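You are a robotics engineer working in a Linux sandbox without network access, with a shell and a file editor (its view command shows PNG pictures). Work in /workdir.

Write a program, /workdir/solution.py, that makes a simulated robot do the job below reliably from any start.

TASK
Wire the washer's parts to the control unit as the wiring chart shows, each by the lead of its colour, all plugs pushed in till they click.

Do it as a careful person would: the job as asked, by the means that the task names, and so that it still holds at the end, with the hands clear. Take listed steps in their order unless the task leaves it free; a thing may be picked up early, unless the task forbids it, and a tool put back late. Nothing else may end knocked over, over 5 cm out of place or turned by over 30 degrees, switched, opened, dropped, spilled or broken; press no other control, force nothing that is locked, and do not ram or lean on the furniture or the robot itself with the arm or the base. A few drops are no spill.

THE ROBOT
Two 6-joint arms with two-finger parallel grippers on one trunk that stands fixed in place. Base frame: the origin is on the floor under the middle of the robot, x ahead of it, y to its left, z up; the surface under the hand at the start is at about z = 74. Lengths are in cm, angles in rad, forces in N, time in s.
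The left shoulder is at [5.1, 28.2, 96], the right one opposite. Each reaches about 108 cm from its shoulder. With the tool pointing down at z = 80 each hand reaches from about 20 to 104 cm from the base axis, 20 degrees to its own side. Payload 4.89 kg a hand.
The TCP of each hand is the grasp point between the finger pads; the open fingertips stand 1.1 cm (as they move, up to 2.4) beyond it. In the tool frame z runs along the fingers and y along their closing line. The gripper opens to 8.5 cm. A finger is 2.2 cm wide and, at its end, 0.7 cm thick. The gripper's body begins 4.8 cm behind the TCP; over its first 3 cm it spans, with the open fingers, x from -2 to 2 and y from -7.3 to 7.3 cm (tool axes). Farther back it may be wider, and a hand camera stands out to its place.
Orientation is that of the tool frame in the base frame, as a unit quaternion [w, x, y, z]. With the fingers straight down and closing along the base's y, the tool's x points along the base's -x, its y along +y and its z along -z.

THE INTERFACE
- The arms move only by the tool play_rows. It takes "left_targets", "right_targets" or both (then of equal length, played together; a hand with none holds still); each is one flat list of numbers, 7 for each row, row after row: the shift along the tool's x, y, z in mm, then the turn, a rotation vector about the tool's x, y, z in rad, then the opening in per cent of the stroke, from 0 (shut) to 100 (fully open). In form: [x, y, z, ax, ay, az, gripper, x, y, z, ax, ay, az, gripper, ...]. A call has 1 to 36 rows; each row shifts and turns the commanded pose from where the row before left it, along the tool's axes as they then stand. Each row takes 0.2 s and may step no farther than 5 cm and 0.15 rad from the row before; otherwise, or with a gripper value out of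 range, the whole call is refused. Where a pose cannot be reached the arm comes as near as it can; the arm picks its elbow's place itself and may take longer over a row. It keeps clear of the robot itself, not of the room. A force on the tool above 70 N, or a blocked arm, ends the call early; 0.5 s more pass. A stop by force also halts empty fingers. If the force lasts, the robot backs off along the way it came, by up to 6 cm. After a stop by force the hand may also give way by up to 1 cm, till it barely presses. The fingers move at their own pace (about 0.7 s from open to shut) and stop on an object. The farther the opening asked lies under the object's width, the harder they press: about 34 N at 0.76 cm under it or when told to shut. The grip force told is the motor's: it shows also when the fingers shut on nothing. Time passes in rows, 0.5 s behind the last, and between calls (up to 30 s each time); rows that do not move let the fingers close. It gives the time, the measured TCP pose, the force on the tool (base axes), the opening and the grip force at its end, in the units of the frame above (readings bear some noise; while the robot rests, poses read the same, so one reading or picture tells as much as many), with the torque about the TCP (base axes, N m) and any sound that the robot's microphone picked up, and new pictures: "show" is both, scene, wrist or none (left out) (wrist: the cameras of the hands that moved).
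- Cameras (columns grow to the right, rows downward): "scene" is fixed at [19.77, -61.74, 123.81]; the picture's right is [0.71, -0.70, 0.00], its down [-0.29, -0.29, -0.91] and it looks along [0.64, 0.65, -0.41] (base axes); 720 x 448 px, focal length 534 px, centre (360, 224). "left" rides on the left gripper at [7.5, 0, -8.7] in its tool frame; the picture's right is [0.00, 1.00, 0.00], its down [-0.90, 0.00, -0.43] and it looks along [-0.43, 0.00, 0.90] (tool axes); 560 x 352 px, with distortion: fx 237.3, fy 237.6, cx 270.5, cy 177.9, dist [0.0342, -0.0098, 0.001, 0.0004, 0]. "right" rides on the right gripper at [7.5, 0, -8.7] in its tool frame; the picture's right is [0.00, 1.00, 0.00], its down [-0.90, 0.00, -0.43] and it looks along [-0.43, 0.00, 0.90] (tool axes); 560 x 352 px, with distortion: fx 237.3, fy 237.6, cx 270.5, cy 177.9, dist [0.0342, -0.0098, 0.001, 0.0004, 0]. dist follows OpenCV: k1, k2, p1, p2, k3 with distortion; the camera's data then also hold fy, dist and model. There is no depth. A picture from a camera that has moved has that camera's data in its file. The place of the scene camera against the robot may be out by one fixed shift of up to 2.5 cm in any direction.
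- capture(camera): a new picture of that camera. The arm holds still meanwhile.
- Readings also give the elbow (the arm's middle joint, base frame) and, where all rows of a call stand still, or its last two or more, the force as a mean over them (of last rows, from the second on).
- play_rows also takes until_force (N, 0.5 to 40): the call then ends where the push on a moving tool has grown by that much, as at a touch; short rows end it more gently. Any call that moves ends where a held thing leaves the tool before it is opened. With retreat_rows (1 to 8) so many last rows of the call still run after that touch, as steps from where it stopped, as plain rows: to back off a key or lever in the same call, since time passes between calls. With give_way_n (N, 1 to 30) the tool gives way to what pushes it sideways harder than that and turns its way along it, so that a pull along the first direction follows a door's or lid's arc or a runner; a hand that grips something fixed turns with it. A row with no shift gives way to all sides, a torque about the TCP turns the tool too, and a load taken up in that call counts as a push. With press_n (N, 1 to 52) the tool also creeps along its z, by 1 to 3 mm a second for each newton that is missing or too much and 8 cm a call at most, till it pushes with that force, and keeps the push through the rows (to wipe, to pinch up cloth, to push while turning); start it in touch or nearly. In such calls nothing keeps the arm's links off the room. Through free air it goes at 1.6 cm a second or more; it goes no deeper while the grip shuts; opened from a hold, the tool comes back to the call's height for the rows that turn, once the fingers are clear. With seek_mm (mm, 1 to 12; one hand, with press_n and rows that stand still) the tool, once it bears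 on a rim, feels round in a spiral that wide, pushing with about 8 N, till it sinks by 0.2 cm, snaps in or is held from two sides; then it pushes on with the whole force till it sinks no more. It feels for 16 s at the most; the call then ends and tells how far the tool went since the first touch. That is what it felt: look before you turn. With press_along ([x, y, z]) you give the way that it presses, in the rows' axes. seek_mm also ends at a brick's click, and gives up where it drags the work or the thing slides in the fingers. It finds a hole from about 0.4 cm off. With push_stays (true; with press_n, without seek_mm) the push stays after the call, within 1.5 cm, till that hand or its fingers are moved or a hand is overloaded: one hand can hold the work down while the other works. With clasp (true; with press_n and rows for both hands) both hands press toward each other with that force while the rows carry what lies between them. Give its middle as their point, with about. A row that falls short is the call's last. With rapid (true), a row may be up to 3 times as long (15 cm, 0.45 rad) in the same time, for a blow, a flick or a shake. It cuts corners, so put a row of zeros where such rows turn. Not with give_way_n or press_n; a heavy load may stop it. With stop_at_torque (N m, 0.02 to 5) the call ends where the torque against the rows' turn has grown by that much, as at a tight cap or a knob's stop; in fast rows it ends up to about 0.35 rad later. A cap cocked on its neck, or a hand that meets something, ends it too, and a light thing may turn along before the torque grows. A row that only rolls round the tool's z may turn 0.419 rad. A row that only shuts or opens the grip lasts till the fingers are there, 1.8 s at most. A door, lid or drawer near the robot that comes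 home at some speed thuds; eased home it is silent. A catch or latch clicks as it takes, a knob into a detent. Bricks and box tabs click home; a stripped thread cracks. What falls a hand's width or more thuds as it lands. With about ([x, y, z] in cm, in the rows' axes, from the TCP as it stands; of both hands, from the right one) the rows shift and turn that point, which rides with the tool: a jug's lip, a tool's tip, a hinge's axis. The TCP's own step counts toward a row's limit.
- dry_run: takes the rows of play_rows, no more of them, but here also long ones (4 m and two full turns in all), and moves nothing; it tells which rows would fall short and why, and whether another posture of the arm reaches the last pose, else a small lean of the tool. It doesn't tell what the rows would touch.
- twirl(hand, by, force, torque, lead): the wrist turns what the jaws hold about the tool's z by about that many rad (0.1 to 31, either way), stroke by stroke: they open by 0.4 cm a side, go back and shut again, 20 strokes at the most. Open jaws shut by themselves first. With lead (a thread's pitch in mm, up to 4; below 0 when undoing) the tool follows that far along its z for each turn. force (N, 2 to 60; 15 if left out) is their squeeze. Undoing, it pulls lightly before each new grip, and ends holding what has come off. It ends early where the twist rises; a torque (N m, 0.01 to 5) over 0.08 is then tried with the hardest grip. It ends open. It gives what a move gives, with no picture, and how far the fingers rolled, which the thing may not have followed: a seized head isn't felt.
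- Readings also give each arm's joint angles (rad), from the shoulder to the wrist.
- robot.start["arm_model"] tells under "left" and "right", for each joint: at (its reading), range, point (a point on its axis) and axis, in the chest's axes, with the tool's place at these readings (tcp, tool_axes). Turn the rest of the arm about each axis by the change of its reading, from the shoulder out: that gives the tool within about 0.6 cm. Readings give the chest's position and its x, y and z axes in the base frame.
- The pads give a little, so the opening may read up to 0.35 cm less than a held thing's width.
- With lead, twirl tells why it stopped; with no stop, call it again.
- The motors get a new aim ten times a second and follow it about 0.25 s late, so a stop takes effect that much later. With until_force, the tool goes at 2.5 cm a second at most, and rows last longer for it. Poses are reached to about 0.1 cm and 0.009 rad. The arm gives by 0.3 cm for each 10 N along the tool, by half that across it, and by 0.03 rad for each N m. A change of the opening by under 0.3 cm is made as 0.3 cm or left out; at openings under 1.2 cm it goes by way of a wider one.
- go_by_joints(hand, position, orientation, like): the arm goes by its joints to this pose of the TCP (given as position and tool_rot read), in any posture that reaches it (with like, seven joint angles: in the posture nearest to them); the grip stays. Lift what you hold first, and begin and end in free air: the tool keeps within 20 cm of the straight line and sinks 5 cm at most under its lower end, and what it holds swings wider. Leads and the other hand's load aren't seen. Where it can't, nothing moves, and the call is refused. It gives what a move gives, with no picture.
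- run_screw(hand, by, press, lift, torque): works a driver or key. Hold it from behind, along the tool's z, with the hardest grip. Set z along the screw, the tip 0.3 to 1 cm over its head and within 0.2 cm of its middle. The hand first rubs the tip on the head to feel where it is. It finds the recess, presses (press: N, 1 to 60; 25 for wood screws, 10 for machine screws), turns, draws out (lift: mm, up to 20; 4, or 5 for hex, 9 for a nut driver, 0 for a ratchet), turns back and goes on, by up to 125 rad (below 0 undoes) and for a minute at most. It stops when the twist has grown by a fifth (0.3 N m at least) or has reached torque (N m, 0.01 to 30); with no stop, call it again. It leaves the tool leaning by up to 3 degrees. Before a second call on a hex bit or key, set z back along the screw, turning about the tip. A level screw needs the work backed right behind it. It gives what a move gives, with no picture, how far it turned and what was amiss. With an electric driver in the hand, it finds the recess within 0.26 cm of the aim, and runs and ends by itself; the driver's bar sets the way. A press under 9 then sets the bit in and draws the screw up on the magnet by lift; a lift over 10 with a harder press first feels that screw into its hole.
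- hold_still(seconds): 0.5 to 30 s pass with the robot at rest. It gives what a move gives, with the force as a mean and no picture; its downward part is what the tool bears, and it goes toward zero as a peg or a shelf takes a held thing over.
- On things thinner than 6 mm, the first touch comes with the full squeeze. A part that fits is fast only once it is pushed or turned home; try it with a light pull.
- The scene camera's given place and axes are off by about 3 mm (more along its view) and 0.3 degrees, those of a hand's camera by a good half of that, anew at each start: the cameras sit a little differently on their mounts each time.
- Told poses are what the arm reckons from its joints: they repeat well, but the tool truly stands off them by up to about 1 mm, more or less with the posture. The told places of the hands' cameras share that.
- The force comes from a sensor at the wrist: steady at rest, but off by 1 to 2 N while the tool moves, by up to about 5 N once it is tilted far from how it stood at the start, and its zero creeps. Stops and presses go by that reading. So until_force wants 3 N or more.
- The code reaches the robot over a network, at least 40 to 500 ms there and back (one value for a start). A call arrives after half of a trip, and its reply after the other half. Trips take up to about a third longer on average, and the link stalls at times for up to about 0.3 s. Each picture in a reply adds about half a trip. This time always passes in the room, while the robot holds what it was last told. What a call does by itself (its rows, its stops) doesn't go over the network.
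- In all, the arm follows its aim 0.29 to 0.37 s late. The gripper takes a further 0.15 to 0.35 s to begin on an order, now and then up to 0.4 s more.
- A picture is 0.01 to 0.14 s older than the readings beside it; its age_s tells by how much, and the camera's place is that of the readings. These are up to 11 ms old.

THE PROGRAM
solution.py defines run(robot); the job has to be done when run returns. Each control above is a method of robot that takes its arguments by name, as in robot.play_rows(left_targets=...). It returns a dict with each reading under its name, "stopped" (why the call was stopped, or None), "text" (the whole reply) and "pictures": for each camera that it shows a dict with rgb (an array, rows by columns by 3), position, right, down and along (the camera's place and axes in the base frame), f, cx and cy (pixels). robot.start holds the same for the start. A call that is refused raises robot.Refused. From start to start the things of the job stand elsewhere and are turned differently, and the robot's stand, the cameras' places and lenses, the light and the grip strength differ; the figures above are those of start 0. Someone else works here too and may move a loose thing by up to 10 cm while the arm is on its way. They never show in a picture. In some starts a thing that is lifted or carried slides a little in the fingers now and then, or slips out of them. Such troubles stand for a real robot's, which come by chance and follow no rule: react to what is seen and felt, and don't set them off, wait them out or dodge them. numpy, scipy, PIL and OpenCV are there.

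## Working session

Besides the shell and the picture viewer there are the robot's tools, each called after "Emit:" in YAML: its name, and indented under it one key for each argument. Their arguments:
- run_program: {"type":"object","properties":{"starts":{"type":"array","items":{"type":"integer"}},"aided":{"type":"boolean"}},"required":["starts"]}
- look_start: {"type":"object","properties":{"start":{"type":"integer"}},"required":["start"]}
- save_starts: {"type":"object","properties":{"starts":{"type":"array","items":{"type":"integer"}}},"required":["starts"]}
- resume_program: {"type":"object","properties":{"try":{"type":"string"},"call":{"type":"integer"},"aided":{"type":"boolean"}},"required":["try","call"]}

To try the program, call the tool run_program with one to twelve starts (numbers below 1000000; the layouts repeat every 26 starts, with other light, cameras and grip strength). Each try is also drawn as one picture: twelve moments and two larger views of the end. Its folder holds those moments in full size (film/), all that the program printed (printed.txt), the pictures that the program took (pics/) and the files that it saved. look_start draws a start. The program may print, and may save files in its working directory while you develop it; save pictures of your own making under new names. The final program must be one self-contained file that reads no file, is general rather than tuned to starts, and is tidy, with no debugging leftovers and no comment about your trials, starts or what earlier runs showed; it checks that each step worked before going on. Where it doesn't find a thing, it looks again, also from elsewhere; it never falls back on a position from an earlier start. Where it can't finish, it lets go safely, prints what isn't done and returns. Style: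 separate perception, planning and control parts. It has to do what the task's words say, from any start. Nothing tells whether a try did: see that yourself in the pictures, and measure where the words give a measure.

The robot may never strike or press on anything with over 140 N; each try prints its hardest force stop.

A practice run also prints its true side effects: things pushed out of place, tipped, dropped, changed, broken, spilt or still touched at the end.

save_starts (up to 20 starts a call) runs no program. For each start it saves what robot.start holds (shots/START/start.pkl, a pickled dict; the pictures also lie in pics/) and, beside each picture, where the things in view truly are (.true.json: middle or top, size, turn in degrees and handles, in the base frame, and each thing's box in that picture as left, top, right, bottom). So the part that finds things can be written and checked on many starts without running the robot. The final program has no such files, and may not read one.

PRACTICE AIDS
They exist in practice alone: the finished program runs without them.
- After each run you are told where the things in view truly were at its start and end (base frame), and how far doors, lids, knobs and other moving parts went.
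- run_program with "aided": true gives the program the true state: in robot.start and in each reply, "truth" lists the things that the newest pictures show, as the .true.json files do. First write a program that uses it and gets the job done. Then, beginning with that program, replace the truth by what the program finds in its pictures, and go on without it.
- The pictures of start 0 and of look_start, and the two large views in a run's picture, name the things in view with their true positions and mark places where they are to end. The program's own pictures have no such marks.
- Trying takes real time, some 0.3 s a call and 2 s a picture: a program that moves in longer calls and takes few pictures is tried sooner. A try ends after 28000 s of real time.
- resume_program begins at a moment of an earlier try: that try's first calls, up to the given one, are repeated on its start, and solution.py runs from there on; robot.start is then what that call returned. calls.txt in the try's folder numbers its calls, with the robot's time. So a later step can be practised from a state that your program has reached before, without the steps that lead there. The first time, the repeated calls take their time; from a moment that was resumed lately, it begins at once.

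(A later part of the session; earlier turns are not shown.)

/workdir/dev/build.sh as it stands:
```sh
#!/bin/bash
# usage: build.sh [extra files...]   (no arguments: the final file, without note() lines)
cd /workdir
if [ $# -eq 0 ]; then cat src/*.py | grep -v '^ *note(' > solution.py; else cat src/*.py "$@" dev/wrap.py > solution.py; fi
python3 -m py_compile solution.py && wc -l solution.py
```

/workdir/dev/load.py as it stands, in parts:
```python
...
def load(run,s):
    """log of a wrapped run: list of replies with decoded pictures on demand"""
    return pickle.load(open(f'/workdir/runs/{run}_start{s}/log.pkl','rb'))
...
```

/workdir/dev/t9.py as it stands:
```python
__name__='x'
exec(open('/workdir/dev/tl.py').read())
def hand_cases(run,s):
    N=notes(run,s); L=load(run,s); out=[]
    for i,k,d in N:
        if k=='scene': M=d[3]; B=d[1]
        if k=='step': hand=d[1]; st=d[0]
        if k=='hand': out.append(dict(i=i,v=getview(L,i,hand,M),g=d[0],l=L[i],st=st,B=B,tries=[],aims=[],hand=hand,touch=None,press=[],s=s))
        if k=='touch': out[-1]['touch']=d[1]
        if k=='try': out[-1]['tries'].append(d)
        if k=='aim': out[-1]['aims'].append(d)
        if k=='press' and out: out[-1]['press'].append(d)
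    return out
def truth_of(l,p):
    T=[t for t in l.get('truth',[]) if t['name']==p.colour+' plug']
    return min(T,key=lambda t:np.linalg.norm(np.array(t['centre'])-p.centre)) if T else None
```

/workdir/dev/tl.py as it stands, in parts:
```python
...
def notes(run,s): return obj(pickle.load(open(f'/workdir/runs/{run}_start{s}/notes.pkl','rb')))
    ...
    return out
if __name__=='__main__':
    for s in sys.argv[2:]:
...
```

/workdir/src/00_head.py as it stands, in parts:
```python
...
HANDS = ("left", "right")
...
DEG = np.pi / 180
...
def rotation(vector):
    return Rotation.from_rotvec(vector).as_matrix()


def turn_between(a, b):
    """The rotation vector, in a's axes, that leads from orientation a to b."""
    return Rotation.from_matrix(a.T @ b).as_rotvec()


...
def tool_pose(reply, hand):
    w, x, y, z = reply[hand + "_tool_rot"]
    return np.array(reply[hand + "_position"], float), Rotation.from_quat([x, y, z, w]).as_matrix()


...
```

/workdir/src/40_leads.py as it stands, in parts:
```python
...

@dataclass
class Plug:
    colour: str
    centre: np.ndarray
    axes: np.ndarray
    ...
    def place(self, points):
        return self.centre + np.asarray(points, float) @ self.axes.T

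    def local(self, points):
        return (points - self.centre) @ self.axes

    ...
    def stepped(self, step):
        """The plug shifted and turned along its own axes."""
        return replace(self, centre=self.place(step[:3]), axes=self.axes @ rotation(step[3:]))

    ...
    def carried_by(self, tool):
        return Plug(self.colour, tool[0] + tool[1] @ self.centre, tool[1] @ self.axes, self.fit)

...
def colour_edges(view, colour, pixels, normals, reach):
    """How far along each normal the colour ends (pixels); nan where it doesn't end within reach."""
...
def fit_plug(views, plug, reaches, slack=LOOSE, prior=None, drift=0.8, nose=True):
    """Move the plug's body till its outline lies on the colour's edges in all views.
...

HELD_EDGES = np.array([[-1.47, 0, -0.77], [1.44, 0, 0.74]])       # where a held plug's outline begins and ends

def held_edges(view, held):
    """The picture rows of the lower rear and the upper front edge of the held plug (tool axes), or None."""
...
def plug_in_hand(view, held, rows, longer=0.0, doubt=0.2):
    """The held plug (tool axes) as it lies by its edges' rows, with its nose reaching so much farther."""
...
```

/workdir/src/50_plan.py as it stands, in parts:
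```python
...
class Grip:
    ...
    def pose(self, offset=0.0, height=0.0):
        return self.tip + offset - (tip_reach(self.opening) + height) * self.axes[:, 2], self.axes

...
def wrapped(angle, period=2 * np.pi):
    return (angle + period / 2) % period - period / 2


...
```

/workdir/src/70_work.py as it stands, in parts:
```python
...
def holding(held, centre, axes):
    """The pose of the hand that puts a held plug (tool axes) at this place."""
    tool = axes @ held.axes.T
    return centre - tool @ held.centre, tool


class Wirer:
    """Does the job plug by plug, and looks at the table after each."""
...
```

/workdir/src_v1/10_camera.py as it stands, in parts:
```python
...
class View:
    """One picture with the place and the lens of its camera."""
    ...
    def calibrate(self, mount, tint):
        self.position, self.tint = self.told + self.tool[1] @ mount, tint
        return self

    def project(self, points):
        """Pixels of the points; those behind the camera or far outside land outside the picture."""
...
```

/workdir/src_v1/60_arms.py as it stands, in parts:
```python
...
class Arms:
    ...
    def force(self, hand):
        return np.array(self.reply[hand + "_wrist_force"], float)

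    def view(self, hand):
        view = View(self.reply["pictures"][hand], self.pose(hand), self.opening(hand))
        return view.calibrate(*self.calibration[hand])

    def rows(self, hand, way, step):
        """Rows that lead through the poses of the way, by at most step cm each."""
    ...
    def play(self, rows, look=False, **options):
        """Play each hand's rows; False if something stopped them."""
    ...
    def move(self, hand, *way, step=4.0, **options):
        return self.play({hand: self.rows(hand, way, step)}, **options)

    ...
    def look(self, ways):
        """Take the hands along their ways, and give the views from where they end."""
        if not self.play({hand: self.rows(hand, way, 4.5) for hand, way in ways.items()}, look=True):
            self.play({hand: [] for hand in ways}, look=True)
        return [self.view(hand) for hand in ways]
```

View /workdir/view/a.png

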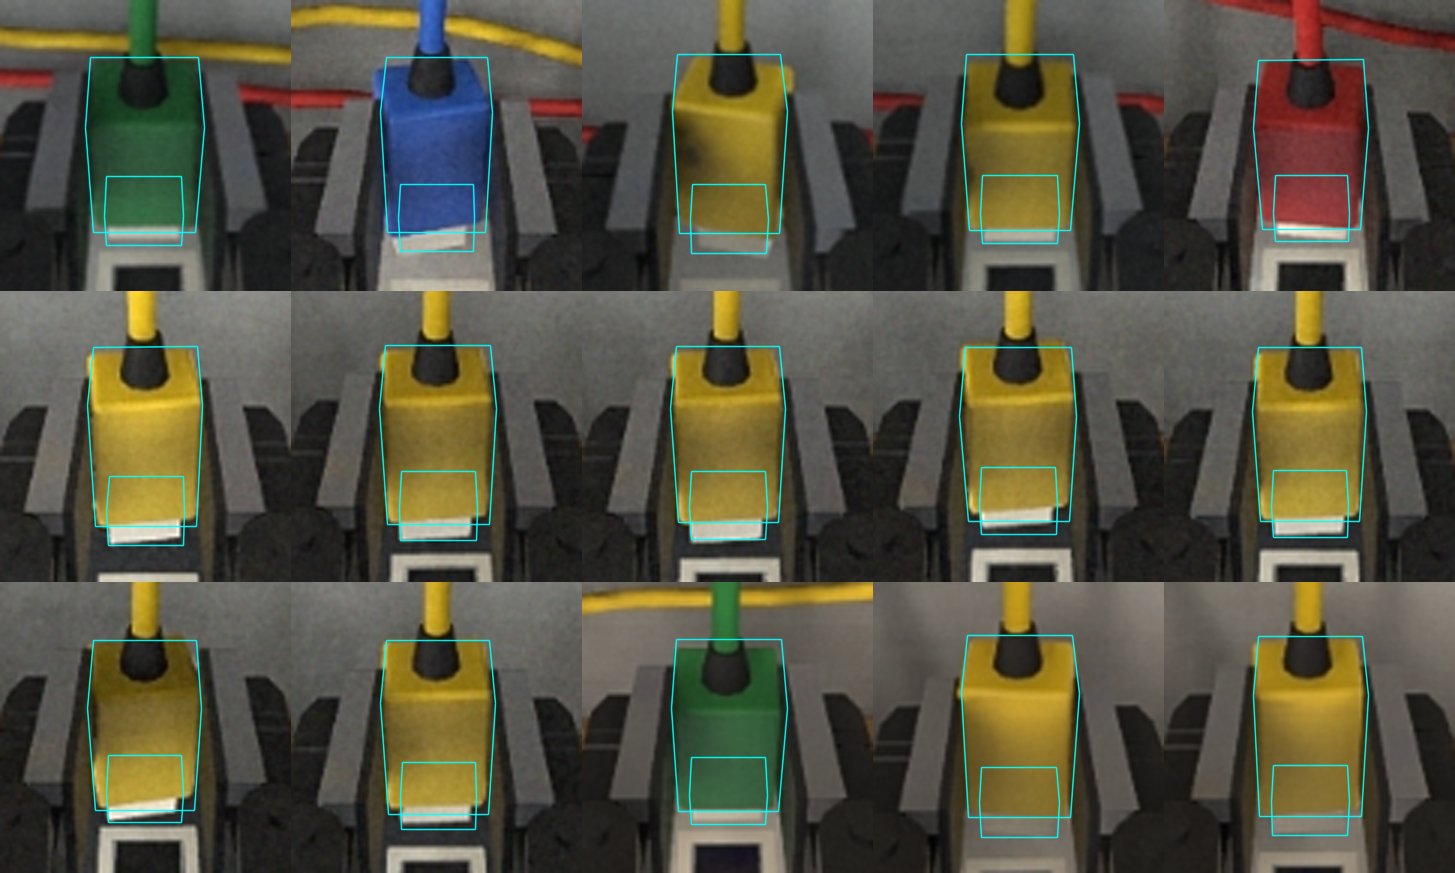

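```bash
cd /workdir && cat > dev/t16.py <<'EOF'
exec(open('/workdir/dev/t9.py').read())
C=[]
for s in (1,2,3,4,5,6,7,8,9,10,11,13):
    for c in hand_cases('009',s):
        c['e']=c['g'].carried_by(c['v'].tool); c['t']=truth_of(c['l'],c['e']); c['l']={k:v for k,v in c['l'].items() if k!='pictures'}
        C.append(c)
pickle.dump(C,open('/workdir/dev/hand009.pkl','wb'))
EOF
sed -i "s/^__name__='x'/__nm=1/" dev/t9.py; sed -i "s/^if __name__=='__main__':/if __name__=='__main__' and '__nm' not in globals():/" dev/tl.py; sed -i "s/^__name__='x'/__nm=1/" dev/t12.py; python3 dev/t16.py
cat > dev/t17.py <<'EOF'
exec(open('/workdir/dev/t9.py').read())
C=pickle.load(open('/workdir/dev/hand009.pkl','rb'))
R=[]
for c in C:
    v,g,t,e=c['v'],c['g'],c['t'],c['e']
    a=plug_in_hand(v,g,held_edges(v,g)).carried_by(v.tool)
    b=fit_plug([v],a,(0.3,0.2,0.12,0.1),(0.03,0.08,0.2,0.2,0.01,0.02),drift=0.3,nose=False)
    tr=turn_between(e.axes,b.axes)/DEG; ct=e.local(np.array(t['centre']))-[.5,0,0]
    span=t['foot_top_z'][1]-t['foot_top_z'][0]; rt=(span-1.6-abs(t['tilt']-90)*DEG*3.3)/1.9/DEG
    G=c['st'].grip; ask=wrapped(np.arctan2(*(G.plug.axes.T@G.axes[:,1])[[2,1]]),np.pi)/DEG
    lift=G.plug.local(G.tip)[2]
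    n=len(c['tries']); D=[x[1][0] for x in c['tries']]
    R.append([c['s'],c['i'],n,max(D+[0]),ask,lift,c['l'][c['hand']+'_opening'],rt,tr[0],t['yaw']+90 if t['yaw']<0 else t['yaw']-90,tr[2],ct[1],e.local(b.place([.5,0,0]))[1],b.fit,max([p[0] for p in c['press']]+[0])])
R=np.array(R)
print('s i n maxD askew lift open |roll|true rollfit yawtrue yawfit ytrue yfit fit maxF')
for n0,n1 in ((1,1),(2,3),(4,20),(21,21)):
    m=(R[:,2]>=n0)&(R[:,2]<=n1); print('tries',n0,n1,m.sum(),'roll fit mean/std/absmax %.1f %.1f %.1f'%(R[m,8].mean(),R[m,8].std(),np.abs(R[m,8]).max()))
for r in R[(R[:,2]>3)|(np.abs(R[:,8])>3)|(R[:,2]==0)]: print('%d %d n%d D%.2f ask%.0f l%.1f o%.2f | rt %.0f fit %.1f | yaw %.0f %.1f | y %.2f %.2f f%.2f F%.0f'%tuple(r))
EOF
python3 dev/t17.py
```

```text
s i n maxD askew lift open |roll|true rollfit yawtrue yawfit ytrue yfit fit maxF
tries 1 1 71 roll fit mean/std/absmax 0.1 0.8 2.5
tries 2 3 37 roll fit mean/std/absmax -0.0 1.0 3.6
tries 4 20 9 roll fit mean/std/absmax -0.1 0.6 1.0
tries 21 21 40 roll fit mean/std/absmax -0.4 4.8 14.2
1 55 n21 D0.18 ask-1 l-0.1 o1.91 | rt 0 fit -2.1 | yaw 0 -0.7 | y -0.03 -0.03 f0.64 F0
1 152 n21 D0.16 ask8 l0.1 o1.95 | rt 7 fit -4.6 | yaw -1 -0.3 | y -0.00 -0.07 f0.83 F0
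1 248 n21 D0.21 ask0 l-0.3 o1.91 | rt -2 fit 0.5 | yaw 0 -0.3 | y 0.01 -0.02 f0.63 F0
1 315 n21 D0.18 ask-0 l-0.3 o1.87 | rt 2 fit 1.2 | yaw 0 0.5 | y 0.05 -0.03 f0.58 F0
2 81 n4 D0.46 ask-0 l-0.1 o1.92 | rt -2 fit -0.6 | yaw 0 0.1 | y 0.08 -0.05 f0.65 F12
2 143 n21 D0.17 ask-7 l-0.1 o1.97 | rt 4 fit 5.5 | yaw 1 -0.2 | y 0.03 -0.01 f0.67 F0
2 210 n21 D0.16 ask8 l-0.1 o1.92 | rt 4 fit -3.4 | yaw 0 0.2 | y 0.05 -0.05 f0.62 F0
2 306 n21 D0.17 ask7 l-0.1 o1.97 | rt 4 fit -4.0 | yaw -1 0.1 | y -0.08 -0.03 f0.57 F0
3 53 n8 D0.36 ask-1 l-0.1 o1.93 | rt -0 fit 0.5 | yaw 0 0.1 | y 0.01 -0.00 f0.68 F17
3 113 n6 D0.42 ask-3 l-0.3 o1.93 | rt -0 fit -1.0 | yaw 0 0.2 | y -0.02 -0.02 f0.53 F23
3 178 n21 D0.17 ask-8 l-0.1 o1.96 | rt 3 fit 3.8 | yaw 1 0.5 | y -0.06 0.01 f0.65 F0
3 245 n21 D0.21 ask-2 l-0.3 o1.93 | rt -2 fit -0.5 | yaw 0 -0.2 | y -0.03 0.02 f0.67 F0
3 312 n21 D0.24 ask-1 l-0.3 o1.93 | rt -0 fit -1.4 | yaw 0 -0.2 | y -0.08 -0.05 f0.74 F0
3 455 n21 D0.18 ask-8 l-0.1 o1.96 | rt 4 fit 3.7 | yaw 1 0.3 | y 0.04 0.02 f0.67 F0
3 551 n21 D0.17 ask-5 l-0.1 o1.96 | rt 3 fit 4.0 | yaw 1 -0.2 | y -0.02 -0.04 f0.52 F0
4 80 n21 D0.14 ask-8 l0.1 o1.96 | rt 4 fit 3.0 | yaw 2 -0.5 | y 0.05 0.04 f0.68 F0
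4 147 n21 D0.16 ask6 l-0.1 o1.99 | rt 6 fit -6.2 | yaw -1 0.2 | y 0.01 -0.06 f0.65 F0
4 316 n21 D0.17 ask11 l-0.1 o1.96 | rt 6 fit -3.0 | yaw -1 0.1 | y 0.00 -0.01 f0.83 F0
5 52 n21 D0.20 ask6 l-0.1 o1.92 | rt 3 fit 0.9 | yaw 0 0.0 | y -0.07 -0.00 f0.73 F0
5 119 n21 D0.23 ask-1 l-0.3 o1.89 | rt -2 fit -0.2 | yaw 0 0.2 | y -0.03 -0.02 f0.68 F0
5 424 n21 D0.21 ask-0 l-0.3 o1.92 | rt -0 fit 0.5 | yaw 1 0.3 | y 0.05 -0.02 f0.81 F0
5 491 n6 D0.30 ask-1 l-0.1 o1.89 | rt 5 fit 0.7 | yaw 0 0.3 | y 0.08 0.04 f0.58 F20
5 623 n0 D0.00 ask-9 l-0.3 o2.01 | rt 11 fit -2.3 | yaw -11 -0.2 | y -0.10 0.04 f0.26 F0
6 23 n21 D0.17 ask7 l-0.1 o1.94 | rt 4 fit -2.9 | yaw -1 -0.0 | y -0.14 0.01 f0.56 F0
6 205 n21 D0.18 ask6 l-0.1 o1.94 | rt 7 fit -4.9 | yaw -1 0.0 | y -0.08 -0.04 f0.53 F0
6 300 n21 D0.28 ask7 l-0.1 o1.91 | rt 4 fit 0.1 | yaw -1 0.6 | y -0.08 -0.04 f0.61 F0
6 394 n5 D0.36 ask4 l-0.3 o1.91 | rt -0 fit 0.7 | yaw -1 0.0 | y -0.11 -0.01 f0.71 F19
7 262 n21 D0.16 ask-7 l-0.1 o1.92 | rt 4 fit 1.2 | yaw 0 -0.0 | y 0.01 0.06 f0.81 F0
8 136 n21 D0.14 ask-11 l0.1 o2.00 | rt 10 fit 10.1 | yaw 1 -0.3 | y 0.05 0.04 f0.65 F0
9 192 n21 D0.19 ask7 l-0.1 o1.95 | rt 6 fit 0.1 | yaw -1 -0.1 | y -0.08 -0.06 f0.53 F0
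10 50 n4 D0.46 ask-2 l-0.3 o1.91 | rt 3 fit -0.9 | yaw 0 -0.5 | y 0.02 0.01 f0.61 F14
10 83 n21 D0.16 ask18 l0.3 o1.99 | rt 15 fit -8.6 | yaw -2 0.6 | y -0.10 -0.05 f0.56 F0
10 150 n21 D0.07 ask-15 l0.1 o2.04 | rt 16 fit 14.2 | yaw 2 -0.3 | y 0.14 0.06 f0.52 F0
10 218 n21 D0.27 ask-1 l-0.3 o1.89 | rt -0 fit -0.2 | yaw 0 -0.0 | y 0.05 -0.01 f0.56 F0
10 399 n21 D0.19 ask-5 l-0.1 o1.99 | rt 6 fit 5.6 | yaw 1 -0.1 | y 0.06 0.02 f0.54 F0
10 493 n21 D0.14 ask8 l-0.1 o1.99 | rt 6 fit -6.1 | yaw -1 0.1 | y -0.06 -0.02 f0.60 F0
10 560 n21 D0.14 ask3 l-0.3 o1.95 | rt 5 fit -3.8 | yaw -2 0.2 | y 0.01 -0.05 f0.51 F0
10 654 n21 D0.15 ask1 l-0.1 o1.95 | rt 6 fit -4.9 | yaw -1 0.2 | y -0.07 -0.03 f0.55 F0
10 721 n21 D0.18 ask24 l-0.3 o1.99 | rt 10 fit -4.6 | yaw -2 0.3 | y -0.05 -0.03 f0.61 F0
10 793 n21 D0.24 ask1 l-0.1 o1.91 | rt 4 fit -3.9 | yaw -1 -0.2 | y 0.00 -0.02 f0.59 F0
10 860 n21 D0.21 ask23 l-0.3 o2.04 | rt 10 fit -7.1 | yaw -2 -0.0 | y -0.03 -0.00 f0.38 F0
10 932 n21 D0.19 ask1 l-0.1 o1.91 | rt 3 fit -2.5 | yaw -1 0.2 | y -0.03 -0.04 f0.61 F0
10 1004 n2 D0.45 ask1 l-0.3 o1.91 | rt 1 fit -3.6 | yaw -1 0.1 | y -0.01 0.03 f0.50 F14
11 80 n21 D0.18 ask-5 l-0.1 o1.96 | rt 6 fit 3.2 | yaw 1 0.4 | y 0.01 0.03 f0.66 F0
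11 362 n21 D0.09 ask-14 l0.3 o2.00 | rt 12 fit 6.6 | yaw 3 -0.3 | y 0.24 0.04 f0.50 F0
13 49 n6 D0.39 ask-1 l-0.3 o1.91 | rt 0 fit -0.6 | yaw 0 -0.4 | y -0.05 0.01 f0.60 F16
13 87 n21 D0.14 ask-8 l-0.1 o1.96 | rt 6 fit 4.7 | yaw 1 -0.3 | y 0.07 0.05 f0.59 F0
13 184 n21 D0.15 ask6 l0.1 o1.96 | rt 6 fit -4.7 | yaw -1 -0.4 | y -0.10 -0.03 f0.80 F0
13 269 n10 D0.42 ask-1 l-0.3 o1.91 | rt 3 fit 0.3 | yaw -1 -0.2 | y -0.07 -0.02 f0.57 F20
13 343 n21 D0.20 ask14 l0.3 o1.91 | rt 6 fit -3.6 | yaw -1 0.1 | y -0.06 -0.03 f0.65 F0
13 538 n16 D0.44 ask0 l0.3 o1.91 | rt 3 fit -0.4 | yaw -1 -0.3 | y 0.04 0.04 f0.59 F34
```

```bash
cd /workdir
cat > dev/mkstate.py <<'EOF'
import sys,pickle,base64,zlib
run,s,call=sys.argv[1],sys.argv[2],int(sys.argv[3])
N=pickle.load(open(f'/workdir/runs/{run}_start{s}/notes.pkl','rb'))
S={k:d for i,k,d in N if i<=call}
open('/workdir/dev/state.py','w').write('''
import base64, zlib, pickle
def _obj(o):
    if isinstance(o,dict) and '_' in o: return globals()[o['_']](**{k:_obj(v) for k,v in o.items() if k!='_'})
    if isinstance(o,(list,tuple)): return type(o)(_obj(x) for x in o)
    if isinstance(o,dict): return {k:_obj(v) for k,v in o.items()}
    return o
STATE=_obj(pickle.loads(zlib.decompress(base64.b64decode(%r))))
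def resumed(robot):
    w=Wirer(robot); w.scene,w.board,w.wiring,w.arms.calibration,_,home=STATE['scene']; w.home=set(home)
    w.arms.grip={h:(0.0 if robot.start[h+'_gripper_force']>10 else robot.start[h+'_opening']) for h in HANDS}
    return w
def f1(v,n=2): return '('+' '.join('%%.*f'%%(n,x) for x in v)+')'
'''%base64.b64encode(zlib.compress(pickle.dumps(S))).decode())
EOF
cat > dev/exp.py <<'EOF'

def run(robot):
    w=resumed(robot); arms=w.arms; board=w.board
    step,hand=STATE['step']; gripped,held,spot,rows=STATE['hand']
    socket=board.sockets[step.socket]+spot; into=board.axes[:,0]
    def at(depth,left=0.0,up=0.0,roll=0.0):
        return holding(held, socket + board.axes @ [depth - 2.5, left, up], board.axes@rotation([roll*DEG,0,0]))
    def tip(): return (held.carried_by(arms.pose(hand)).tip-socket)@board.axes
    def rot(): return turn_between(board.axes,held.carried_by(arms.pose(hand)).axes)/DEG
    def state(): return f1(tip())+f1(rot(),1)+f1(arms.force(hand)-f0,1)+str(arms.reply.get('heard') or '')
    arms.move(hand,at(-1.1,0.5),step=1.0); f0=arms.force(hand)
    arms.move(hand,at(.9,.5),step=.15,until_force=5); print('touch',state())
    held=plug_in_hand(arms.view(hand) if 0 else View(robot.start['pictures'][hand],tool_pose(robot.start,hand),1.9).calibrate(*arms.calibration[hand]),gripped,rows,gripped.local(held.centre)[0]-tip()[0],0.03)
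    def along(): return [float(x) for x in into@arms.pose(hand)[1]]
    def about(): return [float(x) for x in held.tip]
    def out():
        p,a=arms.pose(hand); arms.move(hand,(p-0.9*into,a),step=.3)
    for roll in (0,3.5):
      for off in ((0,0),(0,.2),(0.15,-.2)):
        print('== roll',roll,off)
        arms.move(hand,at(-.45,*off,roll)); arms.move(hand,at(.8,*off,roll),step=.3,until_force=12); print(' push12',state()); out()
        arms.move(hand,at(-.45,*off,roll)); arms.move(hand,at(-.1,*off,roll))
        t=arms.reply['time']
        try:
            arms.play({hand:[[0]*6]*3},press_n=9,seek_mm=4,press_along=along(),about=about()); print(' seek about',state(),round(arms.reply['time']-t,1),str(arms.reply['stopped'])[30:80])
        except robot.Refused as e: print(e)
        out()
        arms.move(hand,at(-.45,*off,roll)); arms.move(hand,at(-.1,*off,roll))
        t=arms.reply['time']
        way=[at(-.1,off[0]+0.008*k*np.cos(k*.75),off[1]+0.008*k*np.sin(k*.75),roll+3*np.sin(k*1.1)) for k in range(32)]
        arms.play({hand:[[0]*6]*3+arms.rows(hand,way,3.0)},press_n=9,press_along=along()); print(' spiral',state(),round(arms.reply['time']-t,1),str(arms.reply['stopped'])[:80]); out()
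    arms.move(hand,at(-2.5)); v,=arms.look({hand:[at(-2.5)]}); print(rows,held_edges(v,gripped))
EOF
python3 dev/mkstate.py 009 6 23 && dev/build.sh dev/state.py dev/exp.py; sed -n 20,28p runs/009_start6/calls.txt | cut -c1-150
```

```text
1503 solution.py
20 56.0 s play_rows
21 68.7 s play_rows
22 70.2 s play_rows
23 71.7 s play_rows
24 73.1 s play_rows
25 76.0 s play_rows
26 77.1 s play_rows
27 79.3 s play_rows
28 80.5 s play_rows
```

Emit:
resume_program:
  try: "009_start6"
  call: 23
  aided: true

```text
start 6: the program ran to its end; ended at 270 s after 70 calls; force stops 0; side effects: rig red lead b is still touched; picture: runs/010_start6/film.png
truly, at the start (base frame, cm): red lead middle [71.5, 20.9, 74.4]; red plug middle [73.5, 48.9, 74.8], turned -4.0 degrees; red plug middle [69.7, -7.1, 74.8], turned 176.0 degrees; blue lead middle [72.7, 15.1, 74.4]; blue plug middle [67.4, 42.7, 74.8], turned 11.0 degrees; blue plug middle [78.3, -12.4, 74.8], turned -173.0 degrees; yellow lead middle [81.6, 4.2, 74.3]; yellow plug middle [82.6, 32.2, 74.8], turned -2.0 degrees; yellow plug middle [80.6, -23.9, 74.8], turned 178.0 degrees; green lead middle [72.4, 14.7, 74.4]; green plug middle [74.9, 42.7, 74.8], turned -8.0 degrees; green plug middle [71.7, -13.3, 74.8], turned -180.0 degrees; purple lead middle [75.0, 1.3, 74.3]; purple plug middle [75.0, 29.3, 74.8], turned -2.0 degrees; purple plug middle [75.3, -26.7, 74.8], turned -179.0 degrees
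truly, at the end (base frame, cm): red lead middle [68.4, 26.6, 75.2]; red plug middle [81.5, 14.2, 78.8], turned -91.0 degrees; blue lead middle [72.7, 15.1, 74.4]; blue plug middle [67.4, 42.7, 74.8], turned 11.0 degrees; blue plug middle [78.3, -12.4, 74.8], turned -173.0 degrees; yellow lead middle [81.6, 4.2, 74.3]; yellow plug middle [82.6, 32.2, 74.8], turned -2.0 degrees; yellow plug middle [80.6, -23.9, 74.8], turned 178.0 degrees; green lead middle [72.4, 14.7, 74.4]; green plug middle [74.9, 42.7, 74.8], turned -7.0 degrees; green plug middle [71.7, -13.3, 74.8], turned -180.0 degrees; purple lead middle [75.0, 1.3, 74.3]; purple plug middle [75.0, 29.3, 74.8], turned -2.0 degrees; purple plug middle [75.3, -26.7, 74.8], turned -179.0 degrees
touch (-0.04 0.42 0.02)(0.2 0.3 -0.0)(-0.3 1.0 -0.8)
== roll 0 (0, 0)
 push12 (0.18 0.03 0.00)(-0.1 0.2 0.0)(-1.3 0.6 -1.1)
 seek about (0.60 0.05 0.01)(1.0 0.0 -0.6)(-0.4 -0.5 -0.2) 15.1 it sank and bears again, or is held from two sides
 spiral (0.62 0.03 -0.04)(1.2 -0.1 0.3)(-9.3 1.2 3.9) 8.0 None
== roll 0 (0, 0.2)
 push12 (0.06 -0.04 0.19)(-0.1 0.3 0.1)(-0.1 0.1 -1.0)
 seek about (0.62 0.02 0.06)(-0.7 0.3 -0.9)(0.7 -1.0 -1.0) 8.2 it sank and bears again, or is held from two sides
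 spiral (0.62 -0.00 0.07)(1.3 0.2 -0.1)(-8.9 2.8 1.2) 7.9 None
== roll 0 (0.15, -0.2)
 push12 (0.23 0.06 -0.02)(0.0 -0.3 0.0)(0.4 0.4 1.0)
 seek about (0.66 0.02 -0.06)(-0.7 -0.3 -0.6)(-0.8 -1.2 -0.7) 9.1 it sank and bears again, or is held from two sides
 spiral (0.64 0.02 -0.15)(1.7 0.4 0.3)(-9.6 0.2 5.4) 7.9 None
== roll 3.5 (0, 0)
 push12 (0.29 0.03 -0.08)(3.4 0.4 -0.1)(-1.2 0.6 0.4)
 seek about (0.62 0.01 -0.09)(-0.6 1.2 -0.8)(0.0 0.6 -1.2) 13.3 it sank and bears again, or is held from two sides
 spiral (0.67 0.04 -0.14)(5.2 0.0 0.4)(-9.6 5.2 3.1) 7.9 None
== roll 3.5 (0, 0.2)
 push12 (0.04 -0.03 0.20)(3.4 0.4 0.4)(-0.6 -0.2 -0.5)
 seek about (0.55 0.01 0.05)(1.8 1.1 0.8)(0.3 0.2 -0.5) 12.8 it sank and bears again, or is held from two sides
 spiral (0.59 0.04 0.00)(5.1 0.1 0.3)(-7.8 4.6 2.2) 7.9 None
== roll 3.5 (0.15, -0.2)
 push12 (0.50 0.02 -0.20)(3.6 0.2 -0.0)(-0.1 -0.7 -0.3)
 seek about (0.60 0.04 -0.22)(1.9 -0.4 -1.0)(0.1 -1.7 0.6) 8.3 it sank and bears again, or is held from two sides
 spiral (0.65 0.05 -0.27)(5.0 0.2 0.5)(-9.1 2.9 3.6) 7.9 None
[191.88457958 245.8914083 ] [195.71956407 249.78749177]
```

```bash
cd /workdir && python3 - <<'EOF'
p='src/40_leads.py'; s=open(p).read()
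i=s.index('HELD_EDGES =')
s=s[:i]+'''def slipped(held, slide, lift, pitch, roll):
    """A plug in tool axes once it has moved between the pads, and rolled over the fingertips' edges."""
    plug = held.stepped([slide, 0, lift, 0, pitch, 0])
    pivot, turn = plug.place([0, 0, 0.45]), rotation([-roll, 0, 0])
    return replace(plug, centre=pivot + turn @ (plug.centre - pivot), axes=turn @ plug.axes)


def plug_in_hand(view, held, slide=0.0, doubt=0.15):
    """The held plug (tool axes) as the hand's camera shows it, given about how far it has slid forward."""
    def pixels(step):
        return view.project(slipped(held, *step[:4]).carried_by(view.tool).place(HELD_EDGES))

    def misfit(step, rows, slack):
        misses = np.nan_to_num(pixels(step)[:, 1] + step[4] * ways - rows) / 0.4
        return np.r_[np.arcsinh(misses), (step - [slide, 0, 0, 0, 0]) / [doubt, 0.4, slack, 0.2, 0.6]]

    step, ways = np.array([slide, 0, 0, 0, 0]), np.sign(HELD_EDGES[:, 0])
    for reach in (18, 6, 3):
        rows = pixels(step)[:, 1] + ways * colour_edges(view, held.colour, pixels(step), np.outer(ways, [0, 1]), reach)
        step = least_squares(misfit, step, args=(rows, 0.3)).x
        if abs(step[2]) < 7 * DEG:
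            step = least_squares(misfit, step, args=(rows, 0.02)).x
    return slipped(held, *step[:4])
'''
s=s.replace('''

@dataclass
class Plug:''','''# Points on the lower rear and the upper front edge of a held plug, where its outline begins and ends.
HELD_EDGES = np.array([[-1.47, y, -0.77] for y in (-0.78, -0.68, -0.58, 0.58, 0.68, 0.78)]
                      + [[1.44, y, 0.74] for y in np.linspace(-0.72, 0.72, 8)])


@dataclass
class Plug:''',1)
open(p,'w').write(s)
EOF
cat > dev/t17.py <<'EOF'
exec(open('/workdir/dev/t9.py').read())
C=pickle.load(open('/workdir/dev/hand009.pkl','rb'))
R=[]; t0=time.time()
for c in C:
    v,g,t,e=c['v'],c['g'],c['t'],c['e']
    ct=e.local(np.array(t['centre']))-[.5,0,0]
    xt=g.local(c['touch'].centre)[0] if c['touch'] else 0
    a=plug_in_hand(v,g).carried_by(v.tool); b=plug_in_hand(v,g,ct[0],0.03).carried_by(v.tool)
    tr=turn_between(e.axes,b.axes)/DEG
    span=t['foot_top_z'][1]-t['foot_top_z'][0]; rt=(span-1.6-abs(t['tilt']-90)*DEG*3.3)/1.9/DEG
    G=c['st'].grip; ask=wrapped(np.arctan2(*(G.plug.axes.T@G.axes[:,1])[[2,1]]),np.pi)/DEG
    n=len(c['tries']); D=[x[1][0] for x in c['tries']]
    R.append([c['s'],c['i'],n,ask,c['l'][c['hand']+'_opening'],rt,tr[0],wrapped((t['yaw']+90)*DEG,np.pi)/DEG,tr[2],t['tilt']-90,tr[1],*(e.local(b.place([.5,0,0]))-[.5,0,0]-ct)[1:],xt-ct[0],e.local(a.centre)[0]-ct[0]])
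R=np.array(R); print(time.time()-t0)
for n0,n1 in ((1,1),(2,3),(4,20),(21,21)):
    m=(R[:,2]>=n0)&(R[:,2]<=n1); print('tries',n0,n1,m.sum(),'roll fit mean/std/absmax %.1f %.1f %.1f'%(R[m,6].mean(),R[m,6].std(),np.abs(R[m,6]).max()))
print('y z xtouch xpic err mean',R[:,11:].mean(0),'std',R[:,11:].std(0),'max',np.abs(R[:,11:]).max(0))
for r in R[(np.abs(R[:,6])>5)|(R[:,5]>6)|(np.abs(R[:,9])>4)|(np.abs(R[:,10])>4)]: print('%d %d n%d ask%.0f o%.2f | roll %.0f fit %.1f | yaw %.0f %.1f | tilt %.0f %.1f | dy %.2f dz %.2f dx %.2f %.2f'%tuple(r))
EOF
python3 dev/t17.py
```

```text
10.002980709075928
tries 1 1 71 roll fit mean/std/absmax 0.1 0.8 2.8
tries 2 3 37 roll fit mean/std/absmax -0.4 0.8 2.1
tries 4 20 9 roll fit mean/std/absmax 0.1 0.7 1.8
tries 21 21 40 roll fit mean/std/absmax -0.5 6.0 15.2
y z xtouch xpic err mean [ 0.01  0.03 -0.04 -0.01] std [0.06 0.07 0.08 0.09] max [0.38 0.48 0.27 0.62]
1 152 n21 ask8 o1.95 | roll 7 fit -6.4 | yaw -1 -1.7 | tilt 1 0.0 | dy -0.06 dz 0.08 dx 0.07 0.04
2 210 n21 ask8 o1.92 | roll 4 fit -5.2 | yaw 0 -0.8 | tilt 1 -0.1 | dy -0.10 dz -0.08 dx -0.11 -0.04
3 178 n21 ask-8 o1.96 | roll 3 fit 5.7 | yaw 1 0.9 | tilt 0 0.0 | dy 0.12 dz 0.10 dx -0.07 0.00
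3 551 n21 ask-5 o1.96 | roll 3 fit 6.4 | yaw 1 1.8 | tilt 0 0.2 | dy 0.08 dz 0.08 dx 0.02 -0.01
4 80 n21 ask-8 o1.96 | roll 4 fit 6.5 | yaw 2 1.8 | tilt 1 0.1 | dy 0.02 dz -0.05 dx 0.04 -0.03
4 147 n21 ask6 o1.99 | roll 6 fit -5.9 | yaw -1 -0.9 | tilt 0 0.1 | dy -0.06 dz 0.12 dx 0.05 0.08
4 316 n21 ask11 o1.96 | roll 6 fit -4.5 | yaw -1 -1.2 | tilt 0 0.2 | dy -0.05 dz 0.13 dx 0.10 0.13
5 491 n6 ask-1 o1.89 | roll 5 fit 0.3 | yaw 0 0.0 | tilt 11 -0.3 | dy -0.07 dz -0.02 dx -0.22 -0.24
5 623 n0 ask-9 o2.01 | roll 11 fit 21.5 | yaw -11 12.6 | tilt -16 34.0 | dy 0.38 dz 0.48 dx -0.19 0.62
6 205 n21 ask6 o1.94 | roll 7 fit -7.1 | yaw -1 -1.1 | tilt 1 -0.1 | dy 0.02 dz 0.03 dx -0.07 -0.10
8 136 n21 ask-11 o2.00 | roll 10 fit 8.7 | yaw 1 1.3 | tilt 1 0.1 | dy 0.02 dz 0.10 dx 0.14 0.12
9 192 n21 ask7 o1.95 | roll 6 fit -4.7 | yaw -1 -0.7 | tilt 0 0.2 | dy 0.04 dz 0.05 dx 0.03 0.08
10 83 n21 ask18 o1.99 | roll 15 fit -13.5 | yaw -2 -2.0 | tilt 2 -0.1 | dy -0.02 dz 0.01 dx -0.07 -0.08
10 150 n21 ask-15 o2.04 | roll 16 fit 15.2 | yaw 2 2.2 | tilt 1 -0.0 | dy -0.01 dz 0.03 dx -0.06 -0.04
10 399 n21 ask-5 o1.99 | roll 6 fit 7.4 | yaw 1 2.1 | tilt 0 -0.0 | dy 0.02 dz -0.03 dx -0.09 -0.06
10 493 n21 ask8 o1.99 | roll 6 fit -6.7 | yaw -1 -1.0 | tilt 0 0.1 | dy 0.00 dz 0.04 dx -0.08 0.04
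10 654 n21 ask1 o1.95 | roll 6 fit -3.5 | yaw -1 -0.7 | tilt 5 -0.3 | dy 0.04 dz 0.05 dx -0.06 -0.16
10 721 n21 ask24 o1.99 | roll 10 fit -6.1 | yaw -2 -1.6 | tilt 3 -0.3 | dy -0.02 dz 0.04 dx -0.11 -0.14
10 860 n21 ask23 o2.04 | roll 10 fit -10.2 | yaw -2 -2.6 | tilt 3 -0.2 | dy -0.07 dz -0.01 dx -0.02 -0.15
11 80 n21 ask-5 o1.96 | roll 6 fit 4.8 | yaw 1 0.7 | tilt 0 -0.0 | dy 0.03 dz 0.04 dx -0.07 -0.02
11 362 n21 ask-14 o2.00 | roll 12 fit 12.4 | yaw 3 3.3 | tilt 0 0.1 | dy -0.11 dz 0.00 dx -0.07 -0.00
13 87 n21 ask-8 o1.96 | roll 6 fit 5.9 | yaw 1 0.9 | tilt 0 0.1 | dy -0.02 dz 0.14 dx -0.00 0.05
13 184 n21 ask6 o1.96 | roll 6 fit -5.3 | yaw -1 -0.8 | tilt 0 0.1 | dy 0.05 dz -0.02 dx -0.02 -0.00
13 343 n21 ask14 o1.91 | roll 6 fit -4.8 | yaw -1 -1.3 | tilt 0 0.0 | dy 0.02 dz -0.01 dx -0.03 -0.04
```

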